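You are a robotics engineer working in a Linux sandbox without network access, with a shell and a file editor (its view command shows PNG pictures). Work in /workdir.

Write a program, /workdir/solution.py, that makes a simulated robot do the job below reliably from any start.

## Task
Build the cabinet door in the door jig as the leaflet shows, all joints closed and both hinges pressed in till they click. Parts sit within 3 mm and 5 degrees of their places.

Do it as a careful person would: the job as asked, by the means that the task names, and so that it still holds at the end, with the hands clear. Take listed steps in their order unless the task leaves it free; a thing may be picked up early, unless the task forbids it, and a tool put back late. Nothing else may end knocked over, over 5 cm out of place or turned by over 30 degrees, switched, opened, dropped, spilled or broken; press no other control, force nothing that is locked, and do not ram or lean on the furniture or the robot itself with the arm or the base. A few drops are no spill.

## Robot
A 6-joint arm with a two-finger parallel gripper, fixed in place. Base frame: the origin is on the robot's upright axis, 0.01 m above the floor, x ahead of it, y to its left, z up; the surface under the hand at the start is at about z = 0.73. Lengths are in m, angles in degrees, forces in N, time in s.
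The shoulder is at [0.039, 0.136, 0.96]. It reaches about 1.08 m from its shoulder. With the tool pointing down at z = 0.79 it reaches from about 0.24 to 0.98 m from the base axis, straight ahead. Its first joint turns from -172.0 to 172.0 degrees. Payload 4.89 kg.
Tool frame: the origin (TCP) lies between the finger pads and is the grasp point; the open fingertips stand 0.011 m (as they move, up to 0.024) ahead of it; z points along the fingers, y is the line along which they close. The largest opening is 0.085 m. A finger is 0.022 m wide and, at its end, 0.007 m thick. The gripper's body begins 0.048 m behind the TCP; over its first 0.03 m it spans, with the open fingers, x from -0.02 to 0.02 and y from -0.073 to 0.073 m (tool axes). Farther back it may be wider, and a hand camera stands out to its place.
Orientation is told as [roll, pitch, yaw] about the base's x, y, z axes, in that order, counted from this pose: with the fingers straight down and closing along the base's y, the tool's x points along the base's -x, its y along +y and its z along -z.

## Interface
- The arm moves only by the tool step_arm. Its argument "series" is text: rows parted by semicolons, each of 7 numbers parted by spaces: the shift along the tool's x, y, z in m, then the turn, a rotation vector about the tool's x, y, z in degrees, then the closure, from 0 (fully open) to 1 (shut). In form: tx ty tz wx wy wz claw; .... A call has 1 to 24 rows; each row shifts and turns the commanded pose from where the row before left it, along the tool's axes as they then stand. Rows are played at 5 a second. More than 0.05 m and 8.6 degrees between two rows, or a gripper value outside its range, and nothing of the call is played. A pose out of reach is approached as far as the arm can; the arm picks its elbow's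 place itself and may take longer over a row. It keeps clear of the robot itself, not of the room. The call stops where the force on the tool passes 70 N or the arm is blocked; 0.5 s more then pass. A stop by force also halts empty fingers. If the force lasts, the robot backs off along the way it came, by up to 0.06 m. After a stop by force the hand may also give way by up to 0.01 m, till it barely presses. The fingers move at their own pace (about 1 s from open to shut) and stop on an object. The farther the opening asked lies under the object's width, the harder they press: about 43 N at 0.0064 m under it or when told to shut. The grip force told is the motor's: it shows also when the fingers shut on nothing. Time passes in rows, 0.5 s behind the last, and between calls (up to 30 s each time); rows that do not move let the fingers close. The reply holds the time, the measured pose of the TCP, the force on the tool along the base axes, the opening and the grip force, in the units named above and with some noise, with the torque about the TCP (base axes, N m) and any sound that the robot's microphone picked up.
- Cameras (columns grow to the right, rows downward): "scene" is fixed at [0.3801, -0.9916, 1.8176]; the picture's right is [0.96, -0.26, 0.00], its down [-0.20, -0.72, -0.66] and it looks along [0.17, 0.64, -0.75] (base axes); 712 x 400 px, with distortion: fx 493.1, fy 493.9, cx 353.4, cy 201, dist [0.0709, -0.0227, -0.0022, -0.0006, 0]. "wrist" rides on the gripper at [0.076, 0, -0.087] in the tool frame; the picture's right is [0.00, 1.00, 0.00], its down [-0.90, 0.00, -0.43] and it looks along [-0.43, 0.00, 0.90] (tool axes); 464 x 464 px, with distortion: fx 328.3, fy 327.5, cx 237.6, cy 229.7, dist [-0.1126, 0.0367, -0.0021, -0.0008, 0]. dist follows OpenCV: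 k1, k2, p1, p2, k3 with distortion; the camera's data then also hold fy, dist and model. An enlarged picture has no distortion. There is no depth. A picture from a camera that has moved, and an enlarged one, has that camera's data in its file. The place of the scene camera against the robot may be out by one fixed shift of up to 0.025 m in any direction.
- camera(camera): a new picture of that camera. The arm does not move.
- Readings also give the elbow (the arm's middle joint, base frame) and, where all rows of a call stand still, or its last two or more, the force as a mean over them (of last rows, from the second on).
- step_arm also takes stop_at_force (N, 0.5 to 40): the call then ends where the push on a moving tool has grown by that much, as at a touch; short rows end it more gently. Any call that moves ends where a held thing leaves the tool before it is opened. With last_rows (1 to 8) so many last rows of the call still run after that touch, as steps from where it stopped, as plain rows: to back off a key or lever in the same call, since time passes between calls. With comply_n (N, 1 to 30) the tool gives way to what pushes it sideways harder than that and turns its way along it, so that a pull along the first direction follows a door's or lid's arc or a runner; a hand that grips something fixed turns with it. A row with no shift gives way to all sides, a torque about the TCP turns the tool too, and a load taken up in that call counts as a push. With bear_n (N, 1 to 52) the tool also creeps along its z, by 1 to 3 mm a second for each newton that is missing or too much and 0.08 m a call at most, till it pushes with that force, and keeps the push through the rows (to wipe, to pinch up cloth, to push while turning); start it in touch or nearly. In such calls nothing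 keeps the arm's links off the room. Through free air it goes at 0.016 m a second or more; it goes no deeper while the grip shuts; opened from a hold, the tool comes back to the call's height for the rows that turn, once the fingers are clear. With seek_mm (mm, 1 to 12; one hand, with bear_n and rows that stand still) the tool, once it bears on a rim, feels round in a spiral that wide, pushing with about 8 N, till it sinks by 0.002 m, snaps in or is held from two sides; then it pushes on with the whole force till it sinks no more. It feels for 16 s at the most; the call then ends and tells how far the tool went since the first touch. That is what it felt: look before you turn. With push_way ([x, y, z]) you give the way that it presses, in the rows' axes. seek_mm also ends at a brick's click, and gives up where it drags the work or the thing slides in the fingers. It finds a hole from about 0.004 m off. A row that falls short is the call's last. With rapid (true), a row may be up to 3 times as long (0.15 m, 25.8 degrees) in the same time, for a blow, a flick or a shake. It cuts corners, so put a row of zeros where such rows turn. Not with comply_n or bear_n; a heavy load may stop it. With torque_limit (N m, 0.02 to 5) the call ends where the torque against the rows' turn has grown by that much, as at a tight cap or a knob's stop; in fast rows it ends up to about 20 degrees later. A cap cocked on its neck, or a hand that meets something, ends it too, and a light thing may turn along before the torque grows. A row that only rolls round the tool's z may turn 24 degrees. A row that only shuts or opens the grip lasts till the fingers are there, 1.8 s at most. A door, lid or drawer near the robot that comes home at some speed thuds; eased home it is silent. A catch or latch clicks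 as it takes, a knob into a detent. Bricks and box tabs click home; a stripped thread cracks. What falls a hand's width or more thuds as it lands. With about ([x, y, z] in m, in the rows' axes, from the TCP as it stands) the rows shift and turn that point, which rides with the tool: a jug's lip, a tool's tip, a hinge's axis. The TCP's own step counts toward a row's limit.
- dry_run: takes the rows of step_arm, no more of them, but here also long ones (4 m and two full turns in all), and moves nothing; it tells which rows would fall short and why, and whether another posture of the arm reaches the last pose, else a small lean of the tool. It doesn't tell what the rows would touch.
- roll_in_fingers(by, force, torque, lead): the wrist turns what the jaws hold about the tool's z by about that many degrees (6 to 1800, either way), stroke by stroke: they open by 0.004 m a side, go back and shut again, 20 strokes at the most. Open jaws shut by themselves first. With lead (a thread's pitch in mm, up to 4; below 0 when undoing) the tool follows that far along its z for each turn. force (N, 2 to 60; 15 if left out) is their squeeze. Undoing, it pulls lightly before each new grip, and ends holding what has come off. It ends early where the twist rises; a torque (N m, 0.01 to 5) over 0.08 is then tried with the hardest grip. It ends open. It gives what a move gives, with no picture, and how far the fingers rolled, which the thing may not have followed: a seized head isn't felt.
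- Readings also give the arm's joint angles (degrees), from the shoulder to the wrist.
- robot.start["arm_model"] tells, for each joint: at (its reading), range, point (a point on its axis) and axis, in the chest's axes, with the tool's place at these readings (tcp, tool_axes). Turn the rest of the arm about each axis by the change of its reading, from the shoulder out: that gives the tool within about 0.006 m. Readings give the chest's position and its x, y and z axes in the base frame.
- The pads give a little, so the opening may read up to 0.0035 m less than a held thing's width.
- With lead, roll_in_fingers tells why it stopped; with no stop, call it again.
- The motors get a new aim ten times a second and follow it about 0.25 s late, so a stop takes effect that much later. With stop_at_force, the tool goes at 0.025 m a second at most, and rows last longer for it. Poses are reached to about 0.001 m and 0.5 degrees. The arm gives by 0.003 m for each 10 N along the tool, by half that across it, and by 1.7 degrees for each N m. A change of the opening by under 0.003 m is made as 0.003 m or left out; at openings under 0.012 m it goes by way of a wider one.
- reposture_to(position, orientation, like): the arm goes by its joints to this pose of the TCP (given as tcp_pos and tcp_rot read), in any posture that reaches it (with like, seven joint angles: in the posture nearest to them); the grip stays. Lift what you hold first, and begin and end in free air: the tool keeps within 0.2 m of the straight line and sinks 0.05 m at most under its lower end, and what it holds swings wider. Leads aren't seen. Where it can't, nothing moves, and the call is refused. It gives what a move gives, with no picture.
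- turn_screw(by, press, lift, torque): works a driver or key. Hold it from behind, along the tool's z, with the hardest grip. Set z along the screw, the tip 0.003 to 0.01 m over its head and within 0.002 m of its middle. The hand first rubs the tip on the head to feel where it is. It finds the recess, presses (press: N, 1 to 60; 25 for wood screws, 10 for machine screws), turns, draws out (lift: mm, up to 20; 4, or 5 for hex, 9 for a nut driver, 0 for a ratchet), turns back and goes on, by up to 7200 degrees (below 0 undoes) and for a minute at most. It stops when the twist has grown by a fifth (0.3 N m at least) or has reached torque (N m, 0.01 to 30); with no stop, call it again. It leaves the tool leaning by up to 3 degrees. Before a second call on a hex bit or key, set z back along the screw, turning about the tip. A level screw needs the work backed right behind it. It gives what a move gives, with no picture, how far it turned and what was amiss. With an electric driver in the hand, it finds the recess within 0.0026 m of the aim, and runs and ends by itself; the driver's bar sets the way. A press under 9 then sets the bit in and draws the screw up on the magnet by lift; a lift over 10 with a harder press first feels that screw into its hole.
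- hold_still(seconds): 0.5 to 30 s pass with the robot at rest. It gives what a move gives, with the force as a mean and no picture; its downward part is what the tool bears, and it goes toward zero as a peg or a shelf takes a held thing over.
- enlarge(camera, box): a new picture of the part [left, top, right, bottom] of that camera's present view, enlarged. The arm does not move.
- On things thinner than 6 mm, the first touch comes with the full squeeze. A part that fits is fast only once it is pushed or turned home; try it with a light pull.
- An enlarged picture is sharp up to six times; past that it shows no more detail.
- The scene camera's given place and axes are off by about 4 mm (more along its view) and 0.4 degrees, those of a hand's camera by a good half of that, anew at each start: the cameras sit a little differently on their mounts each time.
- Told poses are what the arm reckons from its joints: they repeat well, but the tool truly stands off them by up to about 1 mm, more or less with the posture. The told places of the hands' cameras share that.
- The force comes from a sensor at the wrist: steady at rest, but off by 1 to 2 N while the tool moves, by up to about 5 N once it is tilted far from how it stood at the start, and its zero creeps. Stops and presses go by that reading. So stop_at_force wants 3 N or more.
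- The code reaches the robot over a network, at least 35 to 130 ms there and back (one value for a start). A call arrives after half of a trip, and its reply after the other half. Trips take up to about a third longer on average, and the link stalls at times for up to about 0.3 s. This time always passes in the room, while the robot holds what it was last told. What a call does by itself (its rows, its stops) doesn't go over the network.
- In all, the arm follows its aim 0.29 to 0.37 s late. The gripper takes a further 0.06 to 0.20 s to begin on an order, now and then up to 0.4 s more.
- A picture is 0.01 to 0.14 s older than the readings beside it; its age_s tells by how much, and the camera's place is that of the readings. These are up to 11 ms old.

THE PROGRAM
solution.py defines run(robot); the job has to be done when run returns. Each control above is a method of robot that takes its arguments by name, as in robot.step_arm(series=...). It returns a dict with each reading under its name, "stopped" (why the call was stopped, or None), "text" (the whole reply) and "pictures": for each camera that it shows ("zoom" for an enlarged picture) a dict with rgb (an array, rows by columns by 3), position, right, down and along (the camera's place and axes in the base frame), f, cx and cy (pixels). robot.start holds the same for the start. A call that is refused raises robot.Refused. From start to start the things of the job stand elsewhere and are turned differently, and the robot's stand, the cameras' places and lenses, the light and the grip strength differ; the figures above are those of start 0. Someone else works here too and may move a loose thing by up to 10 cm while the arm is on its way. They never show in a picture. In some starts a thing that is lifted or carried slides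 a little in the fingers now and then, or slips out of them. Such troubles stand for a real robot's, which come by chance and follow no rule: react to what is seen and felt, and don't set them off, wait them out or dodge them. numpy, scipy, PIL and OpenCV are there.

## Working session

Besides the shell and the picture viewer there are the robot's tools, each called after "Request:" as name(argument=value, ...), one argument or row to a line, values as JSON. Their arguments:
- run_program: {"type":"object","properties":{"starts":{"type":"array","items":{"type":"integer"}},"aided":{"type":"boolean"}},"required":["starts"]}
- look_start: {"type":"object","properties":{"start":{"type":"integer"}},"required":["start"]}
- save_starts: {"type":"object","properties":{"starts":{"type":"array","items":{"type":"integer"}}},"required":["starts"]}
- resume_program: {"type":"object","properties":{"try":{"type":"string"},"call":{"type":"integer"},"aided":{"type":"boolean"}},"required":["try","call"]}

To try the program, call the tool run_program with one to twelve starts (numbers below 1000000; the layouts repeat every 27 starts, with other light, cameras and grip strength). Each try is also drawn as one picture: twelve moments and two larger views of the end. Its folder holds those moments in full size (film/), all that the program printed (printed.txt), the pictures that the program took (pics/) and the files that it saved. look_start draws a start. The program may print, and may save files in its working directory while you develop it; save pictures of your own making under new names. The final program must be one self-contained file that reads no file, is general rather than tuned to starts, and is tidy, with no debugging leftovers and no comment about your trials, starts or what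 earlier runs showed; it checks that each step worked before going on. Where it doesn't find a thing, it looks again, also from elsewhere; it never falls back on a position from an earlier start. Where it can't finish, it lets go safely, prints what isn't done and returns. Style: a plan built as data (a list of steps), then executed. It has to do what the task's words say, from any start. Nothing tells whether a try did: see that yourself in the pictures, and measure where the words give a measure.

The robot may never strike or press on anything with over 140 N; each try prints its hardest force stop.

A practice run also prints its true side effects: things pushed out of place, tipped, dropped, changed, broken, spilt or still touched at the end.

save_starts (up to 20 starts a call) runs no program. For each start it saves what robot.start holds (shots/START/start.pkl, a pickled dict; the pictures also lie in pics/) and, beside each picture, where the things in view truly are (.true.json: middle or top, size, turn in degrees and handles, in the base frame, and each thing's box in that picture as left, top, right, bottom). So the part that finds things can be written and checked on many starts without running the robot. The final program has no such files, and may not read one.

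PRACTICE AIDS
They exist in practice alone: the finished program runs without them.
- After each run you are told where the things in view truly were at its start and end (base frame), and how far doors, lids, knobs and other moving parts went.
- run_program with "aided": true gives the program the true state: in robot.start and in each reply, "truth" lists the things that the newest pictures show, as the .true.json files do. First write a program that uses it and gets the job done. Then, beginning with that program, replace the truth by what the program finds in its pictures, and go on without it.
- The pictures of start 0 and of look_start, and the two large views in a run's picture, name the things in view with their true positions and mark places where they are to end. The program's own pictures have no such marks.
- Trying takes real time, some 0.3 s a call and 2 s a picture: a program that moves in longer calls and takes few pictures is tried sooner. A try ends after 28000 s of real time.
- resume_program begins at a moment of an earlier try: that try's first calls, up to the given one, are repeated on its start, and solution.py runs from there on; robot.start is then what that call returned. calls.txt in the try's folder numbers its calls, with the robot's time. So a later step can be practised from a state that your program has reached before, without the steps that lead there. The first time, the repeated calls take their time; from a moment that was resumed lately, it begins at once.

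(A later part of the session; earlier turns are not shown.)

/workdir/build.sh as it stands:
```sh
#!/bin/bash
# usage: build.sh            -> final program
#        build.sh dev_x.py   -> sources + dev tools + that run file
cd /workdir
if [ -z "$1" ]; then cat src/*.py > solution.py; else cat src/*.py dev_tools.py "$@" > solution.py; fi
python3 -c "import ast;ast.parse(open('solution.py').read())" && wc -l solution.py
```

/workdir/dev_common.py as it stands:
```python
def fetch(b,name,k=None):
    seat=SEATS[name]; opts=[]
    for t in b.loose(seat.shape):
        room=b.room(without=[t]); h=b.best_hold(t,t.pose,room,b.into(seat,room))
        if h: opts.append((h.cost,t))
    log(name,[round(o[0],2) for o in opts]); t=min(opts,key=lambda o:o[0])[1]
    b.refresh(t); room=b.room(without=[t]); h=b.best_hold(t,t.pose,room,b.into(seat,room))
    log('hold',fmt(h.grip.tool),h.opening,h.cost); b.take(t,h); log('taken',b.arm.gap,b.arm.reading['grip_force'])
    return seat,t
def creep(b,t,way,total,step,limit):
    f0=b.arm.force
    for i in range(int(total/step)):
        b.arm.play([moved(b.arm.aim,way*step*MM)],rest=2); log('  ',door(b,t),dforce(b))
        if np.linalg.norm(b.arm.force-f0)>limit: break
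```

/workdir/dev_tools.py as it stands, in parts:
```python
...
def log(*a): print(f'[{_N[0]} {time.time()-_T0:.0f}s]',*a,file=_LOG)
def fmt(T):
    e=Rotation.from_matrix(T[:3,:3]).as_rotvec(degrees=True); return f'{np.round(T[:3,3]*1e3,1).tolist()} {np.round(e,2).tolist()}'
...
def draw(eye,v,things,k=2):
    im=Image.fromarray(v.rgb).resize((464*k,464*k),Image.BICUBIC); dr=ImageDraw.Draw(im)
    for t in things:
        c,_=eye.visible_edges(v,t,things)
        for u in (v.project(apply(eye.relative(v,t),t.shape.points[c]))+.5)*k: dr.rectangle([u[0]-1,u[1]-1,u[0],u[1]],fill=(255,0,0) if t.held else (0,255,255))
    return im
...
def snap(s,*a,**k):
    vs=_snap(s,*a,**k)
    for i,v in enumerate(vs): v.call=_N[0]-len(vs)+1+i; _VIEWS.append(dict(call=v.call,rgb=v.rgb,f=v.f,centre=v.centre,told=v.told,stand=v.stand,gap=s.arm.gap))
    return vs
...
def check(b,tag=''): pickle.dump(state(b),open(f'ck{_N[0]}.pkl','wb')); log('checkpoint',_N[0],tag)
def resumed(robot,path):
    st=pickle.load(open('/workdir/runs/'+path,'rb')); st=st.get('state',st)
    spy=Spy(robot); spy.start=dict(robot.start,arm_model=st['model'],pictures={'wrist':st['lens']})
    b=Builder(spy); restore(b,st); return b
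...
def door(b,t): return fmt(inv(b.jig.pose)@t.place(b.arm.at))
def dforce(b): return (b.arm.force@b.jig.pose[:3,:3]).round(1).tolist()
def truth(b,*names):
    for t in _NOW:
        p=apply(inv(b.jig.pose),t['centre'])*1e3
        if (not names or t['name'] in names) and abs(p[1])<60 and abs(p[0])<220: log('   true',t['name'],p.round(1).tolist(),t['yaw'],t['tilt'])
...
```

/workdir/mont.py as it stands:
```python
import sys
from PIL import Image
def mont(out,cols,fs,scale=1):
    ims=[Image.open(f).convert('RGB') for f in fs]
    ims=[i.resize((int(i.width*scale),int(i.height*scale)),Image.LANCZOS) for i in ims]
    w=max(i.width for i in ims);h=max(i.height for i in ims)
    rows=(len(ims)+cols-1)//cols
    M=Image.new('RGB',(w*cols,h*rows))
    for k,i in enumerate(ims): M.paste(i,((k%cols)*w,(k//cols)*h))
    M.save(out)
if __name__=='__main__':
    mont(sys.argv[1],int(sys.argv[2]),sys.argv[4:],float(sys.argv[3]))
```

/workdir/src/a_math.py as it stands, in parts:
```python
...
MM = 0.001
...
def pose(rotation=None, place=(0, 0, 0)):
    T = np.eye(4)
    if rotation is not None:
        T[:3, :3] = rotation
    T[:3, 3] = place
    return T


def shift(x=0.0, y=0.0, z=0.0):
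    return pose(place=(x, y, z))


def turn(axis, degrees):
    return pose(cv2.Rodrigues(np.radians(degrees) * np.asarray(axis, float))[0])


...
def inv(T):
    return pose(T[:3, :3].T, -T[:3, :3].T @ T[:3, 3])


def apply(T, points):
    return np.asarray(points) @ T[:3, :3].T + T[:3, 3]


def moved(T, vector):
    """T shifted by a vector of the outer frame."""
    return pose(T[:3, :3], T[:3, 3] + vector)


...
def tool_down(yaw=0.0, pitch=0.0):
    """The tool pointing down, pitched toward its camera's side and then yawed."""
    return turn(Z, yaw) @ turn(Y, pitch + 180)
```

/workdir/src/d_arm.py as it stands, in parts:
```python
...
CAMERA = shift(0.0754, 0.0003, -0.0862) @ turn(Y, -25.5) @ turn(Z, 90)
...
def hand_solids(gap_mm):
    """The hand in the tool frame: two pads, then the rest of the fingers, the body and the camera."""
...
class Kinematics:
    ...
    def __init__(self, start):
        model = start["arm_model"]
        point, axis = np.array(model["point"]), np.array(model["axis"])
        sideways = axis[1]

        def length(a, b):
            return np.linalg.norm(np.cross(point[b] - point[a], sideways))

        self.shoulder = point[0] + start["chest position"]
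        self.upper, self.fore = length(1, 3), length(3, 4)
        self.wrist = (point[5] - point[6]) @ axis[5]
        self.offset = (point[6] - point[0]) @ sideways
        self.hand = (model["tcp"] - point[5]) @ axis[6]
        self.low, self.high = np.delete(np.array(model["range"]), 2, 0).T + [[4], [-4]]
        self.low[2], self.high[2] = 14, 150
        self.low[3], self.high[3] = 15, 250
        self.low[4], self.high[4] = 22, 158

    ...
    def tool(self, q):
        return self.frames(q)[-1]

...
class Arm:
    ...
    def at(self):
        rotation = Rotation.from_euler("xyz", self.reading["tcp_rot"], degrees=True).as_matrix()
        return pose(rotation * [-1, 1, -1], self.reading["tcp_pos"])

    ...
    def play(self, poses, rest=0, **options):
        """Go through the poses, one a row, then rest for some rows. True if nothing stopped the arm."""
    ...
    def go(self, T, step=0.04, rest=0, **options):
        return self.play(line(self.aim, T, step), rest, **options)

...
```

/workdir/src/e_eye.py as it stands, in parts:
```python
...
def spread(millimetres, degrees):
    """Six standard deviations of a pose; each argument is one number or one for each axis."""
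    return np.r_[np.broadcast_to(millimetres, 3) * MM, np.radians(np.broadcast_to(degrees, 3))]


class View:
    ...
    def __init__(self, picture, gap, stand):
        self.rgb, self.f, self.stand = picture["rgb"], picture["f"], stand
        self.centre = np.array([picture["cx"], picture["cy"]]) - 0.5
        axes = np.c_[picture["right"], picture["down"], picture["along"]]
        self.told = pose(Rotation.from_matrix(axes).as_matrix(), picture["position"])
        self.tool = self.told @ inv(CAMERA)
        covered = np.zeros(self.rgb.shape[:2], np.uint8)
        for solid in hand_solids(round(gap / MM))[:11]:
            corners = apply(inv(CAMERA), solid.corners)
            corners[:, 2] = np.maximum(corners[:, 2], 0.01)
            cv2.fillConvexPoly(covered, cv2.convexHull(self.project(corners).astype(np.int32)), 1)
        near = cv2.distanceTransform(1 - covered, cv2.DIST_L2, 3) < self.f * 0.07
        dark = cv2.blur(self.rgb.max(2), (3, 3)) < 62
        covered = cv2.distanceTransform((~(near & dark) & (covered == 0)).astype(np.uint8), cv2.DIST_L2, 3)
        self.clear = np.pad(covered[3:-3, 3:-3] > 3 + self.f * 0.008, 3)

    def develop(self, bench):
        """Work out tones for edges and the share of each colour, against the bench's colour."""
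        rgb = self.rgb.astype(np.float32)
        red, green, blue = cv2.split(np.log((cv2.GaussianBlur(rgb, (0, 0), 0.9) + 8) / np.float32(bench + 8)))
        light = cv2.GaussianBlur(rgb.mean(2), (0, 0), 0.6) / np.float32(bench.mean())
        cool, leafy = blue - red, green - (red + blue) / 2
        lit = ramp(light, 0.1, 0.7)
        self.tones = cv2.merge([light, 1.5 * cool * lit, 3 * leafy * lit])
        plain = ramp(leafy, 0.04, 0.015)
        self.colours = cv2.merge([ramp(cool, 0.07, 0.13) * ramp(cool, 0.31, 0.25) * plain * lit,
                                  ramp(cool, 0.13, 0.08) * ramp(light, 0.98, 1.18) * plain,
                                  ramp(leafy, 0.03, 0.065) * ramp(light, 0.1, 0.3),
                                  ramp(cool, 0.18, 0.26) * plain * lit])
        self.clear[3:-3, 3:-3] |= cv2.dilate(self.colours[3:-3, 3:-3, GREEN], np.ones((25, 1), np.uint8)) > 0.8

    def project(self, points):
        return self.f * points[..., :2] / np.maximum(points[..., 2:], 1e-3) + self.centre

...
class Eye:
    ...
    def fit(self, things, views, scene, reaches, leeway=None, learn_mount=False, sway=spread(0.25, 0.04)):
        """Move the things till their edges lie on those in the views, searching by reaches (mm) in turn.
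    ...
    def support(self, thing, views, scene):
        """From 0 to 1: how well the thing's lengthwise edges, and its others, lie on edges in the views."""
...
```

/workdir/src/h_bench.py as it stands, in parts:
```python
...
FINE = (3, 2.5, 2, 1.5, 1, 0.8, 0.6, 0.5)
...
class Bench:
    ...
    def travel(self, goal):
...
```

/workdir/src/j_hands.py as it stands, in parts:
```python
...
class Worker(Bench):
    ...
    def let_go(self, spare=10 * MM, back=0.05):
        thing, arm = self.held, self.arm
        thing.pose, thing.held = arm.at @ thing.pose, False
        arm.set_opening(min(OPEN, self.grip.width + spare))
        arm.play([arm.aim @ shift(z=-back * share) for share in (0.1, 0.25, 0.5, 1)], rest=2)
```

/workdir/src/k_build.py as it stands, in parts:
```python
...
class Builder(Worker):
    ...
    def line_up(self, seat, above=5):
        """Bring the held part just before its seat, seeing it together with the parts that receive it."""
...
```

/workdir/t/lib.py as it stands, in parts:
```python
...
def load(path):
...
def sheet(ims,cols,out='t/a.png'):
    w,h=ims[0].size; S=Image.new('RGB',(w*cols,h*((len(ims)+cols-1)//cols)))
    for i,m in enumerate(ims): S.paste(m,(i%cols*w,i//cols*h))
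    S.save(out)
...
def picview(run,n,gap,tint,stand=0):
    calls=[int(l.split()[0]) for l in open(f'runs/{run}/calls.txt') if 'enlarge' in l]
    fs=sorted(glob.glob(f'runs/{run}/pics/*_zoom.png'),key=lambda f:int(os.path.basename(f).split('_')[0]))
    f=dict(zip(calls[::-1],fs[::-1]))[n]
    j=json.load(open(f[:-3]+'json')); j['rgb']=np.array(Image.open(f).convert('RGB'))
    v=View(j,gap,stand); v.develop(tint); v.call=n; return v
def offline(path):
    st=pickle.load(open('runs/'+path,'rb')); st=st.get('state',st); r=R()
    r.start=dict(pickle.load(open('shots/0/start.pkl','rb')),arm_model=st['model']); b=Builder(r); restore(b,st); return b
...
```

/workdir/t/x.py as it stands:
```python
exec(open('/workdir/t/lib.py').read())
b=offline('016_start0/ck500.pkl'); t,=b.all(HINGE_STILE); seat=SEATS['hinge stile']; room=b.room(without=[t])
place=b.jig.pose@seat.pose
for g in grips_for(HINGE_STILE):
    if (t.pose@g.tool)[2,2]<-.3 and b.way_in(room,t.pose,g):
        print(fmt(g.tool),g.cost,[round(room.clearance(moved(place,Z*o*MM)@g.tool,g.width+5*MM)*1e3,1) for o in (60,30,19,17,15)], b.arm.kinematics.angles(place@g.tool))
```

```bash
cd /workdir && python3 -c "
import pickle
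d=pickle.load(open('shots/0/start.pkl','rb'))
for k,v in d['arm_model'].items(): print(k,v)"
```

```text
at [8.6, -5.99, 0.0, 104.25, 98.34, 90.02, 8.56]
range [[-170.0, 170.0], [-95.0, 112.0], [0.0, 0.0], [2.0, 164.0], [-66.0, 273.0], [-170.0, 170.0], [-175.0, 175.0]]
point [[0.06, 0.0, 0.0], [0.0394, 0.1364, 0.0], [0.0394, 0.1364, 0.0], [0.0151, 0.0003, 0.4227], [0.3987, 0.0583, 0.3664], [0.3797, 0.1839, 0.3664], [0.4787, 0.1988, 0.2665]]
axis [[0.0, 0.0, 1.0], [-0.1496, 0.9887, 0.0], [0.0, 0.0, 0.0], [-0.1496, 0.9887, 0.0], [0.1496, -0.9887, 0.0], [-0.9887, -0.1496, -0.0015], [0.0015, -0.0002, -1.0]]
slides [False, False, False, False, False, False, False]
tcp [0.4789, 0.1988, 0.1245]
tool_axes [[-1.0, -0.0009, -0.0015], [-0.0009, 1.0, -0.0002], [0.0015, -0.0002, -1.0]]
```

```bash
cd /workdir && sed -i 's/        self.low\[3\], self.high\[3\] = 15, 250/        self.low[3] = 15/' src/d_arm.py && python3 t/x.py | sed 's/np.float64//g' | head -6 && cat > dev_x.py <<'E'
def run(robot):
    b=resumed(robot,'016_start0/ck500.pkl'); _N[0]=500
    try:
        seat,t=fetch(b,'hinge stile'); way=b.line_up(seat); check(b,'hinge stile lined'); log(door(b,t),dforce(b)); b.snap(); truth(b)
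        creep(b,t,way,10,2,6); b.snap(); truth(b); check(b,'engaged')
        b.let_go(spare=5*MM); t.seat=seat; t.pose=b.jig.pose@seat.pose; b.snap(); truth(b); check(b,'stile in')
    except Exception: log(traceback.format_exc()); print('ERR')
E
./build.sh dev_common.py dev_x.py
```

```text
[0.0, -19.0, 0.0] [0.0, 127.28, 127.28] 0 [(21.9), (-2.1), (-4.8), (-4.8), (-4.8)] [-32.34   49.258 114.369 253.771  55.015  90.132]
[0.0, -19.0, 0.0] [-90.0, -0.0, -0.0] 0 [(21.9), (-2.1), (-4.8), (-4.8), (-4.8)] [-32.34   49.258 114.369 253.771  55.015 -89.868]
[30.0, -19.0, 0.0] [0.0, 127.28, 127.28] 0.2 [(22.0), (7.2), (1.5), (1.5), (-0.0)] [-35.496  49.713 112.643 252.506  51.859  90.142]
[30.0, -19.0, 0.0] [-90.0, -0.0, -0.0] 0.2 [(22.0), (7.2), (1.5), (1.5), (-0.0)] [-35.496  49.713 112.643 252.506  51.859 -89.858]
[-30.0, -19.0, 0.0] [0.0, 127.28, 127.28] 0.2 [(21.9), (8.8), (1.5), (1.5), (-0.0)] [-28.983  48.903 115.775 254.816  58.373  90.122]
[-30.0, -19.0, 0.0] [-90.0, -0.0, -0.0] 0.2 [(21.9), (8.8), (1.5), (1.5), (-0.0)] [-28.983  48.903 115.775 254.816  58.373 -89.878]
1539 solution.py
```

Request:
resume_program(
  try="016_start0",
  call=500,
  aided=true,
)

```text
start 0: the program ran to its end; ended at 907 s after 44 calls; force stops 0; side effects: none; picture: runs/017_start0/film.png
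truly, at the start (base frame, m): plain stile middle [0.677, -0.087, 0.755], turned -90.0 degrees; end rail middle [0.8, 0.35, 0.74], turned 81.0 degrees; end rail middle [0.872, 0.219, 0.74], turned 16.0 degrees; center rail middle [0.581, 0.094, 0.75], turned -166.0 degrees; door slat middle [0.554, -0.495, 0.76], turned -84.0 degrees; door slat middle [0.59, -0.492, 0.76], turned -84.0 degrees; door slat middle [0.626, -0.489, 0.76], turned -84.0 degrees; door slat middle [0.662, -0.483, 0.76], turned -84.0 degrees; door slat middle [0.698, -0.482, 0.76], turned -84.0 degrees; door slat middle [0.733, -0.474, 0.76], turned -84.0 degrees; door slat middle [0.769, -0.473, 0.76], turned -84.0 degrees; door slat middle [0.805, -0.471, 0.76], turned -84.0 degrees; hinge stile middle [0.582, -0.076, 0.74], turned -76.0 degrees; cup hinge middle [0.544, 0.377, 0.74], turned 21.0 degrees; cup hinge middle [0.65, 0.367, 0.74], turned 50.0 degrees; rail block middle [0.731, 0.209, 0.746], turned -78.0 degrees
truly, at the end (base frame, m): plain stile middle [0.758, -0.107, 0.767], turned 93.0 degrees; end rail middle [0.751, 0.063, 0.865], turned -87.0 degrees; end rail middle [0.766, -0.276, 0.865], turned 93.0 degrees; center rail middle [0.758, -0.107, 0.865], turned -87.0 degrees; door slat middle [0.754, -0.024, 0.804], turned -87.0 degrees; door slat middle [0.754, -0.025, 0.844], turned -87.0 degrees; door slat middle [0.754, -0.025, 0.883], turned -88.0 degrees; door slat middle [0.754, -0.025, 0.923], turned -88.0 degrees; door slat middle [0.762, -0.189, 0.804], turned -87.0 degrees; door slat middle [0.762, -0.189, 0.844], turned -88.0 degrees; door slat middle [0.761, -0.19, 0.883], turned -87.0 degrees; door slat middle [0.761, -0.189, 0.923], turned -87.0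 degrees; hinge stile middle [0.756, -0.108, 0.974], turned -87.0 degrees; cup hinge middle [0.544, 0.377, 0.74], turned 21.0 degrees; cup hinge middle [0.65, 0.367, 0.74], turned 50.0 degrees; slat block middle [0.679, -0.482, 0.741], turned -84.0 degrees
```

```bash
cd /workdir && grep -v "true door" runs/017_start0/log.txt | cut -c1-190 | sed 's/np.float64//g'; ls runs/017_start0
```

```text
[500 321s] hinge stile [(0.2)]
[506 327s] hold [30.0, -19.0, 0.0] [0.0, 127.28, 127.28] 0.068 0.2
[512 335s] taken 0.05 42.1
[518 345s]    held hinge stile [0.5, 0.7, -0.3] [0.11, 0.01, -0.03] 0.86
[518 345s]    sway [-0.1, -0.2, 0.2] [-0.05, 0.02, -0.05]
[518 345s]    fit right rail [0.1, -0.1, 0.0] [0.01, 0.0, -0.0] 0.54
[518 345s]    fit center rail [0.3, -0.2, 0.0] [0.03, 0.09, 0.07] 0.88
[527 356s]    held hinge stile [0.3, -0.7, 0.1] [-0.06, 0.17, 0.68] 0.91
[527 356s]    sway [0.1, -0.2, -0.3] [0.04, 0.01, -0.0]
[527 356s]    fit right rail [-0.1, 0.1, 0.0] [0.0, 0.0, 0.0] 0.56
[527 356s]    fit center rail [0.4, 0.2, -0.0] [-0.02, 0.04, -0.02] 0.89
[534 369s] checkpoint 534 hinge stile lined
[534 369s] [0.9, 0.6, 246.1] [-0.12, 0.12, -0.11] [-1.0, 2.0, -1.8]
[535 370s]    true plain stile [1.2, 0.1, 24.2] 93.0 0
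[535 370s]    true end rail [-169.0, 0.1, 121.1] -88.0 180
[535 370s]    true end rail [171.3, -0.6, 121.4] 93.0 0
[535 370s]    true center rail [1.2, 0.3, 121.2] -87.0 0
[535 370s]    true hinge stile [0.1, 1.6, 245.2] -88.0 91
[536 371s]    [0.6, 0.6, 244.0] [-0.12, 0.12, -0.01] [-0.9, 2.0, -1.7]
[537 373s]    [0.7, 0.7, 242.3] [-0.12, 0.12, -0.01] [-0.8, 2.0, -1.4]
[538 375s]    [0.9, 0.6, 240.4] [-0.02, 0.52, -0.01] [-0.5, 1.8, -0.2]
[539 378s]    [1.2, 0.5, 238.8] [-0.02, 1.02, -0.01] [0.4, 2.1, 1.4]
[540 381s]    [1.2, 0.3, 237.6] [0.09, 1.52, -0.01] [0.1, 2.1, 2.8]
[541 382s]    true plain stile [1.2, 0.1, 24.2] 93.0 0
[541 382s]    true end rail [-169.0, 0.1, 121.1] -88.0 180
[541 382s]    true end rail [170.3, -0.6, 122.4] 92.0 0
[541 382s]    true center rail [1.2, 0.3, 122.2] -87.0 0
[541 382s]    true hinge stile [1.1, 1.5, 237.2] -88.0 91
[541 382s] checkpoint 541 engaged
[544 389s]    true plain stile [1.2, 0.1, 24.2] 93.0 0
[544 389s]    true end rail [-169.0, 1.1, 122.1] -87.0 180
[544 389s]    true end rail [170.4, 0.4, 122.4] 93.0 0
[544 389s]    true center rail [1.2, 0.3, 122.2] -87.0 0
[544 389s]    true hinge stile [2.0, -1.6, 231.2] -87.0 92
[544 389s] checkpoint 544 stile in
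calls.txt
ck534.pkl
ck541.pkl
ck544.pkl
film
film.png
log.txt
pics
printed.txt
solution.py
v515.jpg
v516.jpg
v517.jpg
v518.jpg
v524.jpg
v525.jpg
v526.jpg
v527.jpg
```

```bash
cd /workdir/runs/017_start0 && python3 ../../mont.py /workdir/t/a.png 3 0.62 v515.jpg v524.jpg v526.jpg && python3 ../../mont.py /workdir/t/b.png 3 1.2 $(ls pics/*zoom.png | tail -3)
```

```text
(no output)
```

View /workdir/t/a.png

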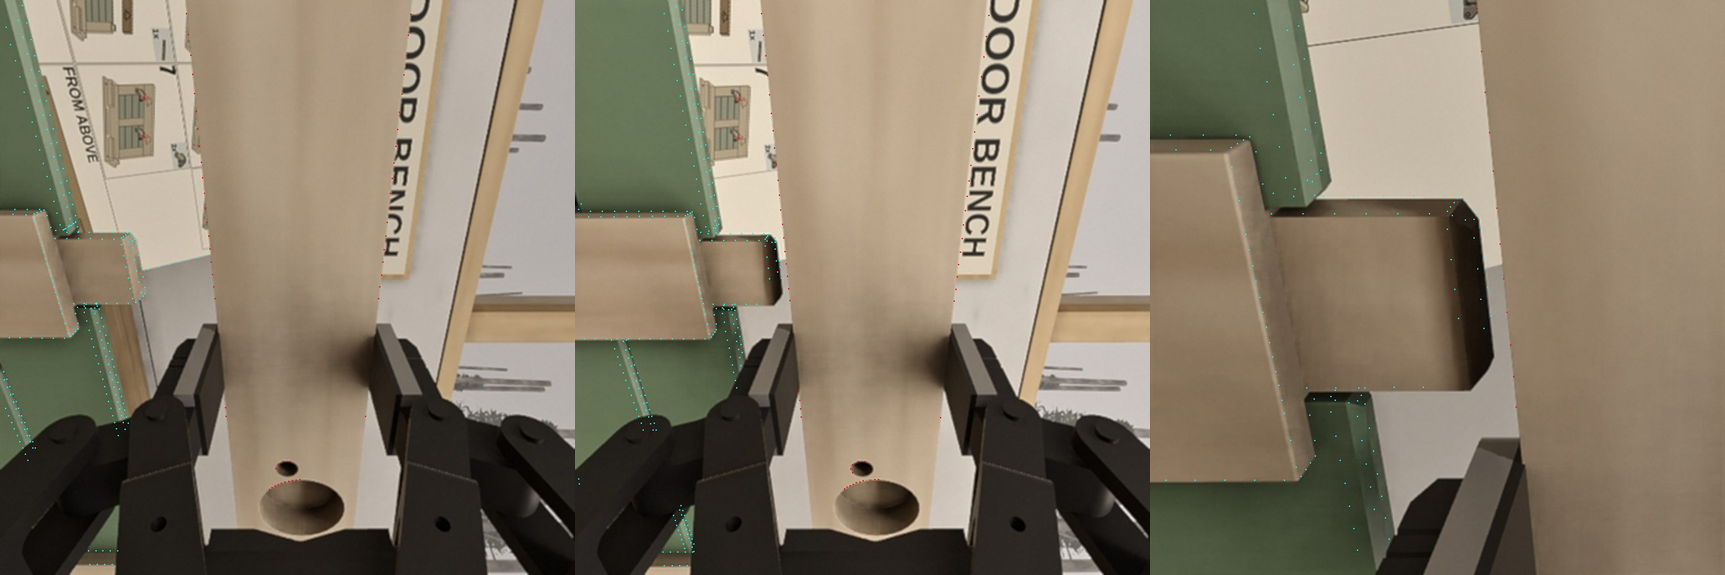

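View /workdir/t/b.png

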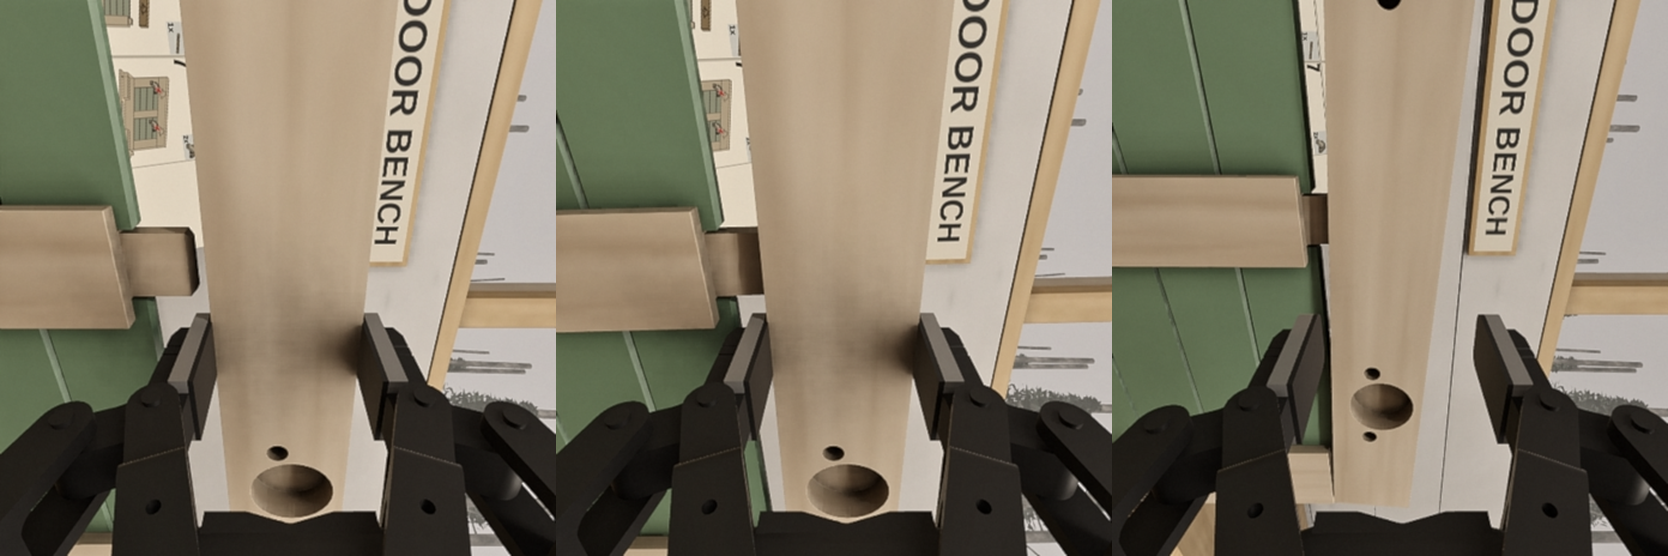

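```bash
cd /workdir && cat > t/x.py <<'E'
exec(open('/workdir/t/lib.py').read())
b=offline('017_start0/ck534.pkl'); t=b.held
P=inv(b.grip.tool); ims=[]; print(fmt(inv(P)@t.pose)); cl=np.abs(b.grip.tool[:3,1])
for ns in ((515,),(516,),(517,),(518,),(515,516,517,518),(524,),(525,),(526,),(527,),(524,525,526,527),(535,),(541,)):
    V=[picview('017_start0',n,.05,b.tint) for n in ns]
    for d in (np.eye(4),turn(Z,1),turn(Z,-1)):
        t.pose=P@d; b.eye.fit([t],V,b.things,FINE,{t:spread(5-4*cl,.7+4*cl)}); print(ns,fmt(inv(P)@t.pose),'%.2f'%b.eye.support(t,V,b.things))
V=[picview('017_start0',n,.05,b.tint) for n in (524,525,526,527)]
b.eye.fit([t],V,b.things,FINE)
sheet([draw(b.eye,v,[t]) for v in (V[1],V[3])],2)
E
python3 t/x.py
```

```text
[1.1, 1.5, 0.1] [-0.11, 0.27, 0.44]
(515,) [1.0, 2.2, -0.0] [0.13, 0.08, -0.21] 0.85
(515,) [1.0, 2.2, -0.0] [0.12, 0.08, -0.2] 0.85
(515,) [1.0, 2.2, -0.0] [0.13, 0.08, -0.21] 0.85
(516,) [0.0, 0.0, 0.0] [0.0, 0.0, 0.0] 0.40
(516,) [0.0, 0.0, 0.0] [0.0, 0.0, 1.0] 0.40
(516,) [0.0, 0.0, 0.0] [0.0, 0.0, -1.0] 0.40
(517,) [-0.0, 1.1, 0.2] [-0.01, 0.05, -0.53] 0.57
(517,) [-0.0, 1.1, 0.2] [-0.01, 0.12, -0.23] 0.57
(517,) [0.0, 1.0, 0.2] [-0.01, -0.02, -0.83] 0.57
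(518,) [0.0, 0.0, 0.0] [0.0, 0.0, 0.0] 0.40
(518,) [0.0, 0.0, 0.0] [0.0, 0.0, 1.0] 0.40
(518,) [0.0, 0.0, 0.0] [0.0, 0.0, -1.0] 0.40
(515, 516, 517, 518) [0.8, 2.2, -0.0] [0.08, 0.09, -0.22] 0.86
(515, 516, 517, 518) [0.9, 2.2, -0.1] [0.12, 0.1, -0.23] 0.86
(515, 516, 517, 518) [0.8, 2.2, -0.0] [0.08, 0.09, -0.22] 0.86
(524,) [0.4, 0.9, 0.3] [0.08, 0.26, 0.45] 0.83
(524,) [0.3, 0.9, 0.3] [0.09, 0.25, 0.44] 0.83
(524,) [0.5, 0.9, 0.3] [0.05, 0.26, 0.48] 0.83
(525,) [0.0, 1.1, 0.2] [-0.01, 0.05, -0.55] 0.58
(525,) [0.0, 1.1, 0.2] [-0.01, 0.12, -0.26] 0.58
(525,) [0.0, 1.1, 0.2] [-0.01, -0.01, -0.85] 0.58
(526,) [0.0, 1.1, 0.2] [-0.01, 0.05, -0.52] 0.57
(526,) [0.0, 1.1, 0.2] [-0.01, 0.11, -0.2] 0.57
(526,) [0.0, 1.1, 0.2] [-0.01, -0.01, -0.84] 0.57
(527,) [-1.9, 0.1, -0.1] [-0.03, 0.09, -0.09] 0.65
(527,) [-2.0, -0.0, -0.1] [-0.04, 0.08, -0.04] 0.65
(527,) [-1.6, 0.3, -0.2] [-0.03, 0.08, -0.06] 0.65
(524, 525, 526, 527) [-0.1, 0.8, 0.3] [0.23, 0.26, 0.33] 0.89
(524, 525, 526, 527) [-0.1, 0.8, 0.3] [0.24, 0.26, 0.33] 0.89
(524, 525, 526, 527) [-0.0, 0.8, 0.3] [0.22, 0.27, 0.36] 0.89
(535,) [0.6, 0.9, 0.3] [-0.03, 0.28, 0.58] 0.81
(535,) [0.6, 0.9, 0.3] [-0.03, 0.28, 0.58] 0.81
(535,) [0.6, 0.9, 0.3] [-0.02, 0.28, 0.57] 0.81
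(541,) [0.9, 2.4, -0.1] [0.14, 0.05, -0.33] 0.87
(541,) [0.9, 2.4, -0.1] [0.13, 0.06, -0.33] 0.88
(541,) [0.9, 2.4, -0.1] [0.14, 0.05, -0.33] 0.88
```

View /workdir/t/a.png

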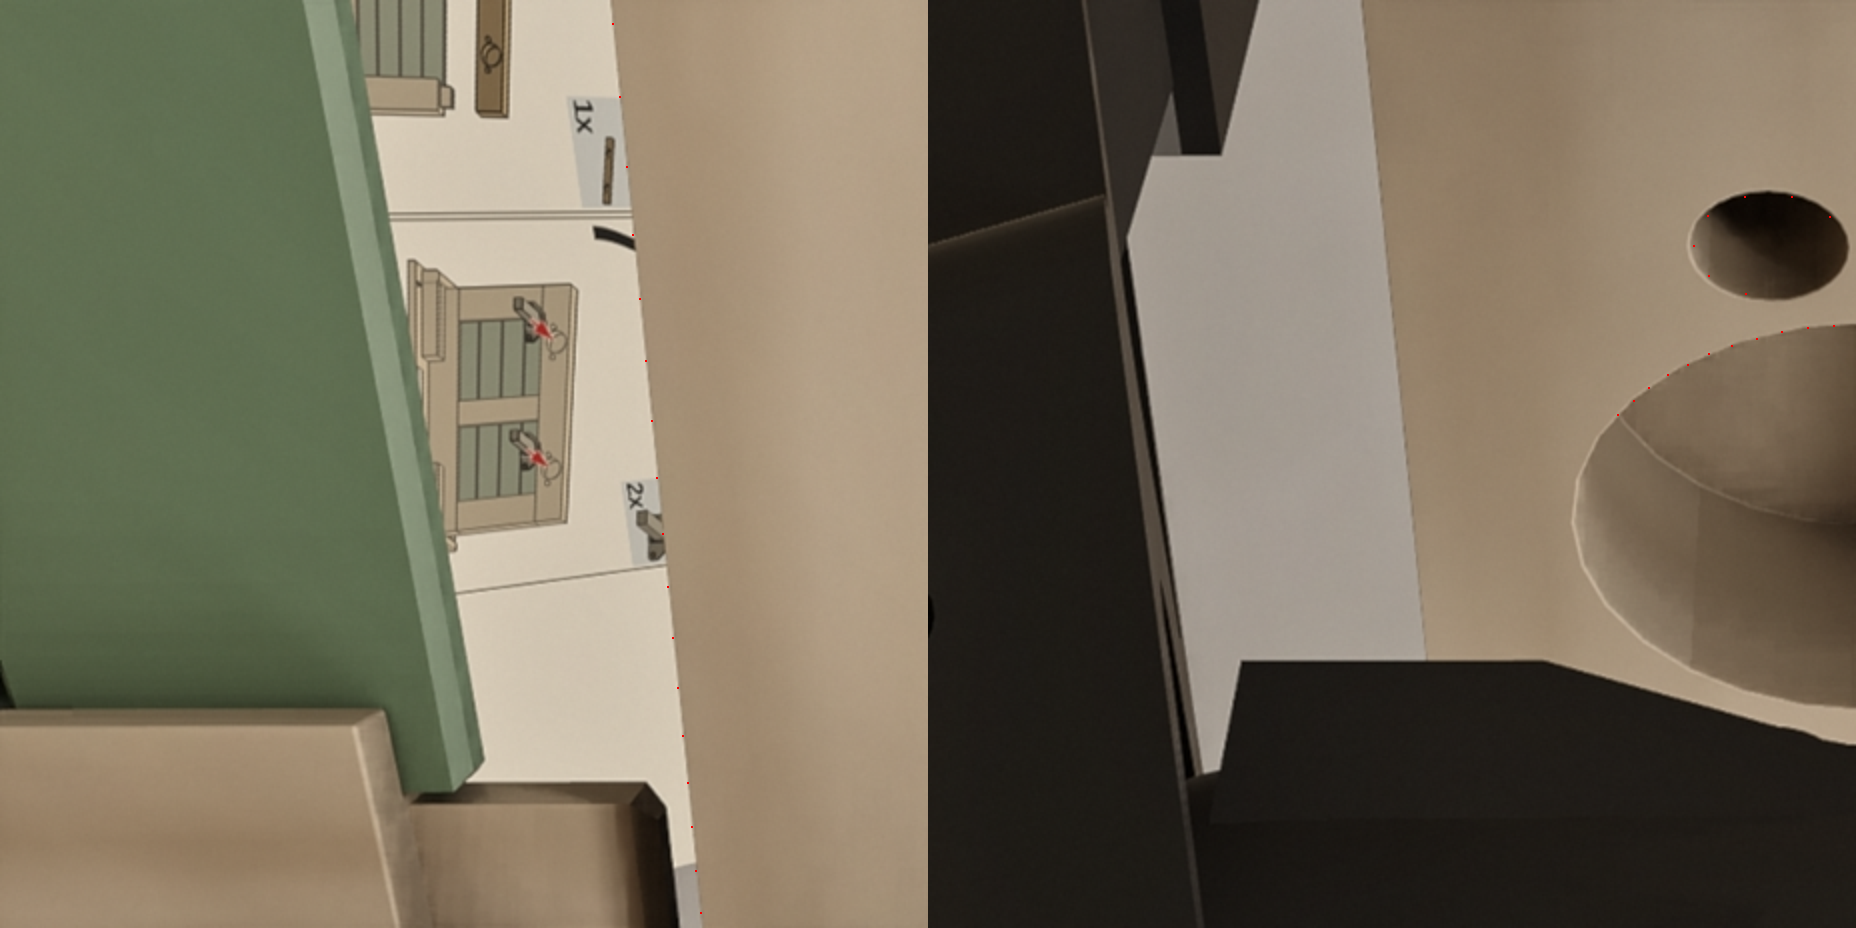

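```bash
cd /workdir && python3 - <<'E'
p='/workdir/src/e_eye.py'; s=open(p).read()
a=s.index('        covered = np.zeros(self.rgb.shape[:2], np.uint8)'); b=s.index('    def develop')
s=s[:a]+'''        solids = hand_solids(round(gap / MM))
        dark = cv2.blur(self.rgb.max(2), (3, 3)) < 66
        fingers = (self._beside(solids[:8]) == 0) | (dark & (self._beside(solids[:11]) < self.f * 0.05))
        self.clear = np.pad(cv2.distanceTransform(np.uint8(~fingers), cv2.DIST_L2, 3)[3:-3, 3:-3] > 3 + self.f * 0.008, 3)

    def _beside(self, solids):
        """How far each pixel lies from these solids of the hand."""
        free = np.ones(self.rgb.shape[:2], np.uint8)
        for solid in solids:
            corners = apply(inv(CAMERA), solid.corners)
            corners[:, 2] = np.maximum(corners[:, 2], 0.01)
            cv2.fillConvexPoly(free, cv2.convexHull(self.project(corners).astype(np.int32)), 0)
        return cv2.distanceTransform(free, cv2.DIST_L2, 3)

'''+s[b:]
open(p,'w').write(s)
E
cat > dev_x.py <<'E'
def run(robot):
    b=resumed(robot,'017_start0/ck544.pkl'); _N[0]=544; arm=b.arm
    try:
        for x in (0,-170,170):
            T=b.jig.pose@shift(x*MM,0,(244+24.3+22)*MM)@tool_down(90); arm.opening=0
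            b.travel(moved(T,.03*Z)); arm.go(T,rest=2); f0=arm.force
            for i in range(14):
                arm.play([moved(arm.aim,-2*MM*Z)],rest=2); log(x,fmt(inv(b.jig.pose)@arm.at@shift(z=.0243)),dforce(b))
                if (arm.force-f0)[2]>15: break
            arm.go(moved(T,.03*Z),rest=1); b.snap(); truth(b,'hinge stile')
        check(b,'pressed')
        seat,t=fetch(b,'left hinge'); way=b.line_up(seat); check(b,'hinge lined'); log(door(b,t),dforce(b)); b.snap(); truth(b,'hinge stile','cup hinge')
        f0=arm.force
        for i in range(20):
            arm.play([moved(arm.aim,2*MM*way)],rest=2); log(door(b,t),dforce(b))
            if i%2: b.snap(); truth(b,'hinge stile','cup hinge','plain stile')
            if np.linalg.norm(arm.force-f0)>25: break
    except Exception: log(traceback.format_exc()); print('ERR')
E
./build.sh dev_common.py dev_x.py
```

```text
1554 solution.py
```

Request:
resume_program(
  try="017_start0",
  call=544,
  aided=true,
)

```text
start 0: the program ran to its end; ended at 1041 s after 95 calls; force stops 0; side effects: cd hinge is still touched; picture: runs/018_start0/film.png
truly, at the start (base frame, m): plain stile middle [0.677, -0.087, 0.755], turned -90.0 degrees; end rail middle [0.8, 0.35, 0.74], turned 81.0 degrees; end rail middle [0.872, 0.219, 0.74], turned 16.0 degrees; center rail middle [0.581, 0.094, 0.75], turned -166.0 degrees; door slat middle [0.554, -0.495, 0.76], turned -84.0 degrees; door slat middle [0.59, -0.492, 0.76], turned -84.0 degrees; door slat middle [0.626, -0.489, 0.76], turned -84.0 degrees; door slat middle [0.662, -0.483, 0.76], turned -84.0 degrees; door slat middle [0.698, -0.482, 0.76], turned -84.0 degrees; door slat middle [0.733, -0.474, 0.76], turned -84.0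 degrees; door slat middle [0.769, -0.473, 0.76], turned -84.0 degrees; door slat middle [0.805, -0.471, 0.76], turned -84.0 degrees; hinge stile middle [0.582, -0.076, 0.74], turned -76.0 degrees; cup hinge middle [0.544, 0.377, 0.74], turned 21.0 degrees; cup hinge middle [0.65, 0.367, 0.74], turned 50.0 degrees; rail block middle [0.731, 0.209, 0.746], turned -78.0 degrees
truly, at the end (base frame, m): plain stile middle [0.759, -0.107, 0.768], turned 93.0 degrees; end rail middle [0.763, 0.063, 0.865], turned -87.0 degrees; end rail middle [0.776, -0.276, 0.865], turned 93.0 degrees; center rail middle [0.77, -0.107, 0.865], turned -87.0 degrees; door slat middle [0.758, -0.024, 0.805], turned -87.0 degrees; door slat middle [0.764, -0.025, 0.844], turned -88.0 degrees; door slat middle [0.769, -0.024, 0.883], turned -88.0 degrees; door slat middle [0.775, -0.024, 0.922], turned -88.0 degrees; door slat middle [0.766, -0.189, 0.805], turned -87.0 degrees; door slat middle [0.771, -0.189, 0.844], turned -88.0 degrees; door slat middle [0.775, -0.189, 0.883], turned -88.0 degrees; door slat middle [0.78, -0.189, 0.922], turned -88.0 degrees; hinge stile middle [0.782, -0.106, 0.961], turned -88.0 degrees; cup hinge middle [0.731, -0.003, 0.965], turned -88.0 degrees; cup hinge middle [0.65, 0.367, 0.74], turned 50.0 degrees; rail block middle [0.731, 0.209, 0.746], turned -78.0 degrees
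```

```bash
cd /workdir && grep -v "true door" runs/018_start0/log.txt | cut -c1-190 | sed 's/np.float64//g'; ls runs/018_start0
```

```text
[548 63s] 0 [0.0, -0.5, 263.6] [127.03, -127.36, 0.07] [-0.1, -0.1, 0.2]
[549 64s] 0 [0.4, -0.4, 261.5] [127.08, -127.41, 0.19] [-0.3, -0.1, 0.3]
[550 65s] 0 [0.3, -0.3, 259.6] [127.08, -127.41, 0.19] [-0.3, 0.3, 0.1]
[551 66s] 0 [0.1, -0.3, 257.5] [127.08, -127.41, 0.19] [-0.3, -0.2, 0.4]
[552 68s] 0 [-0.1, -0.4, 256.4] [127.08, -127.41, -0.04] [-0.3, 0.3, 2.7]
[553 70s] 0 [-0.1, -0.2, 256.2] [-127.05, 127.37, 0.26] [-0.1, 0.5, 6.3]
[554 73s] 0 [-0.1, 0.2, 256.0] [-126.94, 127.48, 0.26] [-0.2, 0.5, 10.4]
[555 75s] 0 [0.0, 0.5, 255.9] [-126.89, 127.43, 0.15] [-0.3, 0.1, 12.3]
[556 78s] 0 [0.1, 0.5, 255.9] [-126.84, 127.38, 0.26] [-0.7, 0.5, 18.3]
[558 81s]    true hinge stile [3.0, -0.6, 231.2] -87.0 90
[561 87s] -170 [-170.2, -0.4, 266.6] [-127.1, 127.42, 0.15] [-0.7, -0.1, 7.0]
[562 90s] -170 [-170.2, -0.0, 266.6] [-126.94, 127.48, 0.26] [-0.6, -0.2, 10.8]
[563 92s] -170 [-170.0, 0.5, 266.4] [-126.89, 127.43, 0.37] [-0.8, -0.2, 14.4]
[564 96s] -170 [-170.0, 1.1, 266.4] [-126.73, 127.49, 0.48] [-0.7, -0.5, 18.7]
[566 98s]    true hinge stile [3.0, -0.6, 231.2] -87.0 91
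[569 102s] 170 [170.2, -0.5, 263.3] [127.08, -127.41, 0.19] [-0.2, -0.2, 0.3]
[570 103s] 170 [170.3, -0.5, 261.3] [127.08, -127.41, 0.19] [-0.4, 0.0, 0.1]
[571 104s] 170 [170.1, -0.4, 259.1] [127.08, -127.41, 0.19] [-0.3, -0.1, -0.0]
[572 105s] 170 [170.1, -0.4, 257.1] [127.08, -127.41, 0.19] [-0.3, 0.0, 0.4]
[573 106s] 170 [170.2, -0.3, 255.1] [127.08, -127.41, 0.19] [-0.2, -0.1, 0.5]
[574 107s] 170 [170.3, -0.5, 253.2] [127.08, -127.41, 0.19] [-0.2, 0.2, 0.4]
[575 108s] 170 [170.0, -0.4, 251.1] [127.08, -127.41, 0.19] [-0.4, 0.1, 0.6]
[576 109s] 170 [170.2, -0.5, 249.2] [127.08, -127.41, 0.19] [-0.1, -0.2, 0.4]
[577 110s] 170 [170.2, -0.3, 247.1] [127.08, -127.41, 0.19] [-0.0, -0.2, 0.3]
[578 112s] 170 [169.9, -0.4, 245.6] [127.08, -127.41, -0.04] [-0.2, 0.1, 2.0]
[579 115s] 170 [170.1, -0.5, 245.5] [-126.99, 127.53, -0.08] [0.1, 0.1, 4.5]
[580 118s] 170 [170.1, -0.3, 245.5] [-126.94, 127.48, 0.04] [-0.3, 0.1, 8.2]
[581 121s] 170 [170.2, -0.3, 245.4] [-126.89, 127.43, 0.15] [0.1, -0.1, 12.1]
[582 123s] 170 [170.3, -0.2, 245.4] [-126.89, 127.43, 0.15] [-0.2, 0.0, 15.6]
[584 126s]    true hinge stile [3.0, -0.6, 231.2] -87.0 90
[584 126s] checkpoint 584 pressed
[584 126s] left hinge [(3.12), (1.28)]
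[592 136s] hold [0.0, -33.3, 25.8] [-119.27, 119.27, 15.7] 0.035500000000000004 1.275307262853428
[599 145s] taken 0.0181 43.3
[602 151s]    held cup hinge [-0.1, 0.2, -0.0] [-1.32, -0.56, 0.02] 0.84
[602 151s]    sway [0.6, -0.5, 0.2] [0.02, -0.1, 0.05]
[602 151s]    fit hinge stile [0.5, 0.2, -0.0] [0.02, 0.16, -0.13] 0.21
[602 151s]    fit plain stile [0.7, 0.4, 0.1] [-0.05, -0.01, -0.01] 0.77
[602 151s]    fit left rail [1.7, -0.8, -0.1] [-0.25, 0.02, 0.01] 0.55
[602 151s]    fit center rail [0.6, -0.1, 0.1] [0.06, 0.06, -0.03] 0.47
[608 161s]    held cup hinge [-0.3, -1.3, 1.8] [0.26, 0.5, 0.14] 0.86
[608 161s]    sway [0.5, -0.5, -0.1] [0.01, -0.08, 0.02]
[608 161s]    fit hinge stile [0.2, 0.2, 0.0] [-0.01, 0.12, -0.09] 0.32
[608 161s]    fit plain stile [0.6, 0.4, 0.0] [-0.01, -0.02, -0.01] 0.75
[608 161s]    fit left rail [0.8, 0.9, 0.1] [-0.02, 0.19, -0.03] 0.72
[608 161s]    fit center rail [0.9, 0.1, 0.0] [0.05, -0.01, -0.01] 0.62
[610 165s] checkpoint 610 hinge lined
[610 165s] [-104.5, -25.0, 222.2] [0.09, 0.17, -0.05] [0.4, 0.2, -0.1]
[611 165s]    true hinge stile [3.0, -0.6, 231.2] -87.0 90
[611 165s]    true cup hinge [-104.4, -50.7, 220.2] -88.0 90
[612 167s] [-103.9, -23.2, 222.0] [0.09, 0.17, -0.05] [0.0, -0.0, -0.5]
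[613 170s] [-104.6, -20.8, 221.8] [0.09, 0.27, -0.02] [0.4, -0.3, -0.5]
[614 170s]    true plain stile [1.2, 0.1, 24.2] 93.0 0
[614 170s]    true hinge stile [3.1, 0.4, 231.2] -87.0 90
[614 170s]    true cup hinge [-104.2, -46.7, 220.2] -88.0 90
[615 173s] [-104.6, -18.8, 221.5] [0.09, 0.27, -0.02] [0.6, -0.4, -0.5]
[616 176s] [-104.3, -17.1, 221.3] [0.09, 0.27, -0.02] [0.5, -0.6, -0.3]
[617 177s]    true plain stile [1.2, 0.1, 25.2] 93.0 0
[617 177s]    true hinge stile [3.2, 3.4, 231.2] -88.0 90
[617 177s]    true cup hinge [-104.0, -42.7, 219.2] -88.0 90
[618 180s] [-104.7, -15.1, 222.0] [0.19, 0.27, -0.02] [0.2, -0.4, 0.4]
[619 182s] [-104.6, -13.1, 222.2] [0.19, 0.17, -0.05] [0.8, -0.6, 0.6]
[620 183s]    true plain stile [1.2, 0.1, 25.2] 93.0 1
[620 183s]    true hinge stile [0.5, 8.5, 219.2] -87.0 88
[620 183s]    true cup hinge [-103.8, -38.7, 220.2] -88.0 90
[621 186s] [-104.0, -11.3, 222.4] [0.19, 0.27, 0.08] [-0.1, -0.8, 0.7]
[622 189s] [-104.4, -9.1, 222.0] [0.29, 0.17, -0.05] [0.7, -0.6, 1.7]
[623 190s]    true plain stile [1.2, 0.1, 25.2] 93.0 2
[623 190s]    true hinge stile [0.6, 12.5, 219.2] -87.0 86
[623 190s]    true cup hinge [-103.7, -34.7, 220.2] -88.0 90
[624 192s] [-104.6, -7.6, 221.5] [-0.01, 0.17, -0.05] [0.9, -2.6, 0.1]
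[625 195s] [-104.3, -6.8, 221.5] [-0.11, 0.27, 0.08] [0.0, -3.7, 0.0]
[626 196s]    true plain stile [1.2, 0.1, 25.2] 93.0 2
[626 196s]    true hinge stile [0.8, 15.5, 219.2] -88.0 86
[626 196s]    true cup hinge [-103.6, -32.7, 220.2] -88.0 90
[627 198s] [-104.6, -5.3, 221.4] [-0.31, 0.27, -0.02] [0.3, -5.9, 0.5]
[628 201s] [-104.6, -3.7, 221.4] [-0.51, 0.18, -0.05] [0.4, -8.2, 0.9]
[629 202s]    true plain stile [1.2, 0.1, 25.2] 93.0 2
[629 202s]    true hinge stile [0.9, 17.5, 219.2] -88.0 85
[629 202s]    true cup hinge [-104.4, -29.7, 220.2] -88.0 89
[630 204s] [-104.5, -2.5, 221.7] [-0.61, 0.27, -0.02] [0.2, -9.8, 1.1]
[631 206s] [-104.3, -0.9, 221.7] [-0.71, 0.27, 0.08] [-0.5, -13.0, 3.1]
[632 207s]    true plain stile [1.2, 0.1, 25.2] 93.0 2
[632 207s]    true hinge stile [1.0, 20.5, 218.2] -88.0 84
[632 207s]    true cup hinge [-104.3, -26.7, 220.2] -88.0 89
[633 210s] [-104.4, 0.1, 221.6] [-0.91, 0.18, -0.05] [0.5, -15.3, 3.4]
[634 212s] [-104.6, 1.0, 221.7] [-1.11, 0.28, -0.02] [0.4, -18.0, 4.1]
[635 213s]    true plain stile [1.2, 0.1, 25.2] 93.0 3
[635 213s]    true hinge stile [1.1, 22.5, 218.2] -88.0 83
[635 213s]    true cup hinge [-104.2, -24.7, 220.2] -88.0 89
[636 216s] [-104.3, 2.1, 221.5] [-1.31, 0.28, -0.02] [-0.4, -20.3, 4.5]
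[637 218s] [-104.2, 3.1, 221.7] [-1.51, 0.38, 0.1] [-0.6, -22.9, 4.8]
[638 219s]    true plain stile [1.3, 1.1, 25.2] 93.0 3
[638 219s]    true hinge stile [1.2, 24.5, 218.2] -88.0 83
[638 219s]    true cup hinge [-104.1, -22.7, 221.2] -88.0 88
[639 222s] [-104.3, 5.1, 223.1] [-1.41, 0.28, -0.02] [-0.2, -24.1, 7.4]
calls.txt
ck584.pkl
ck610.pkl
film
film.png
log.txt
pics
printed.txt
solution.py
v601.jpg
v602.jpg
v607.jpg
v608.jpg
```

```bash
cd /workdir/runs/018_start0 && python3 ../../mont.py /workdir/t/a.png 2 1 v607.jpg v608.jpg
```

```text
(no output)
```

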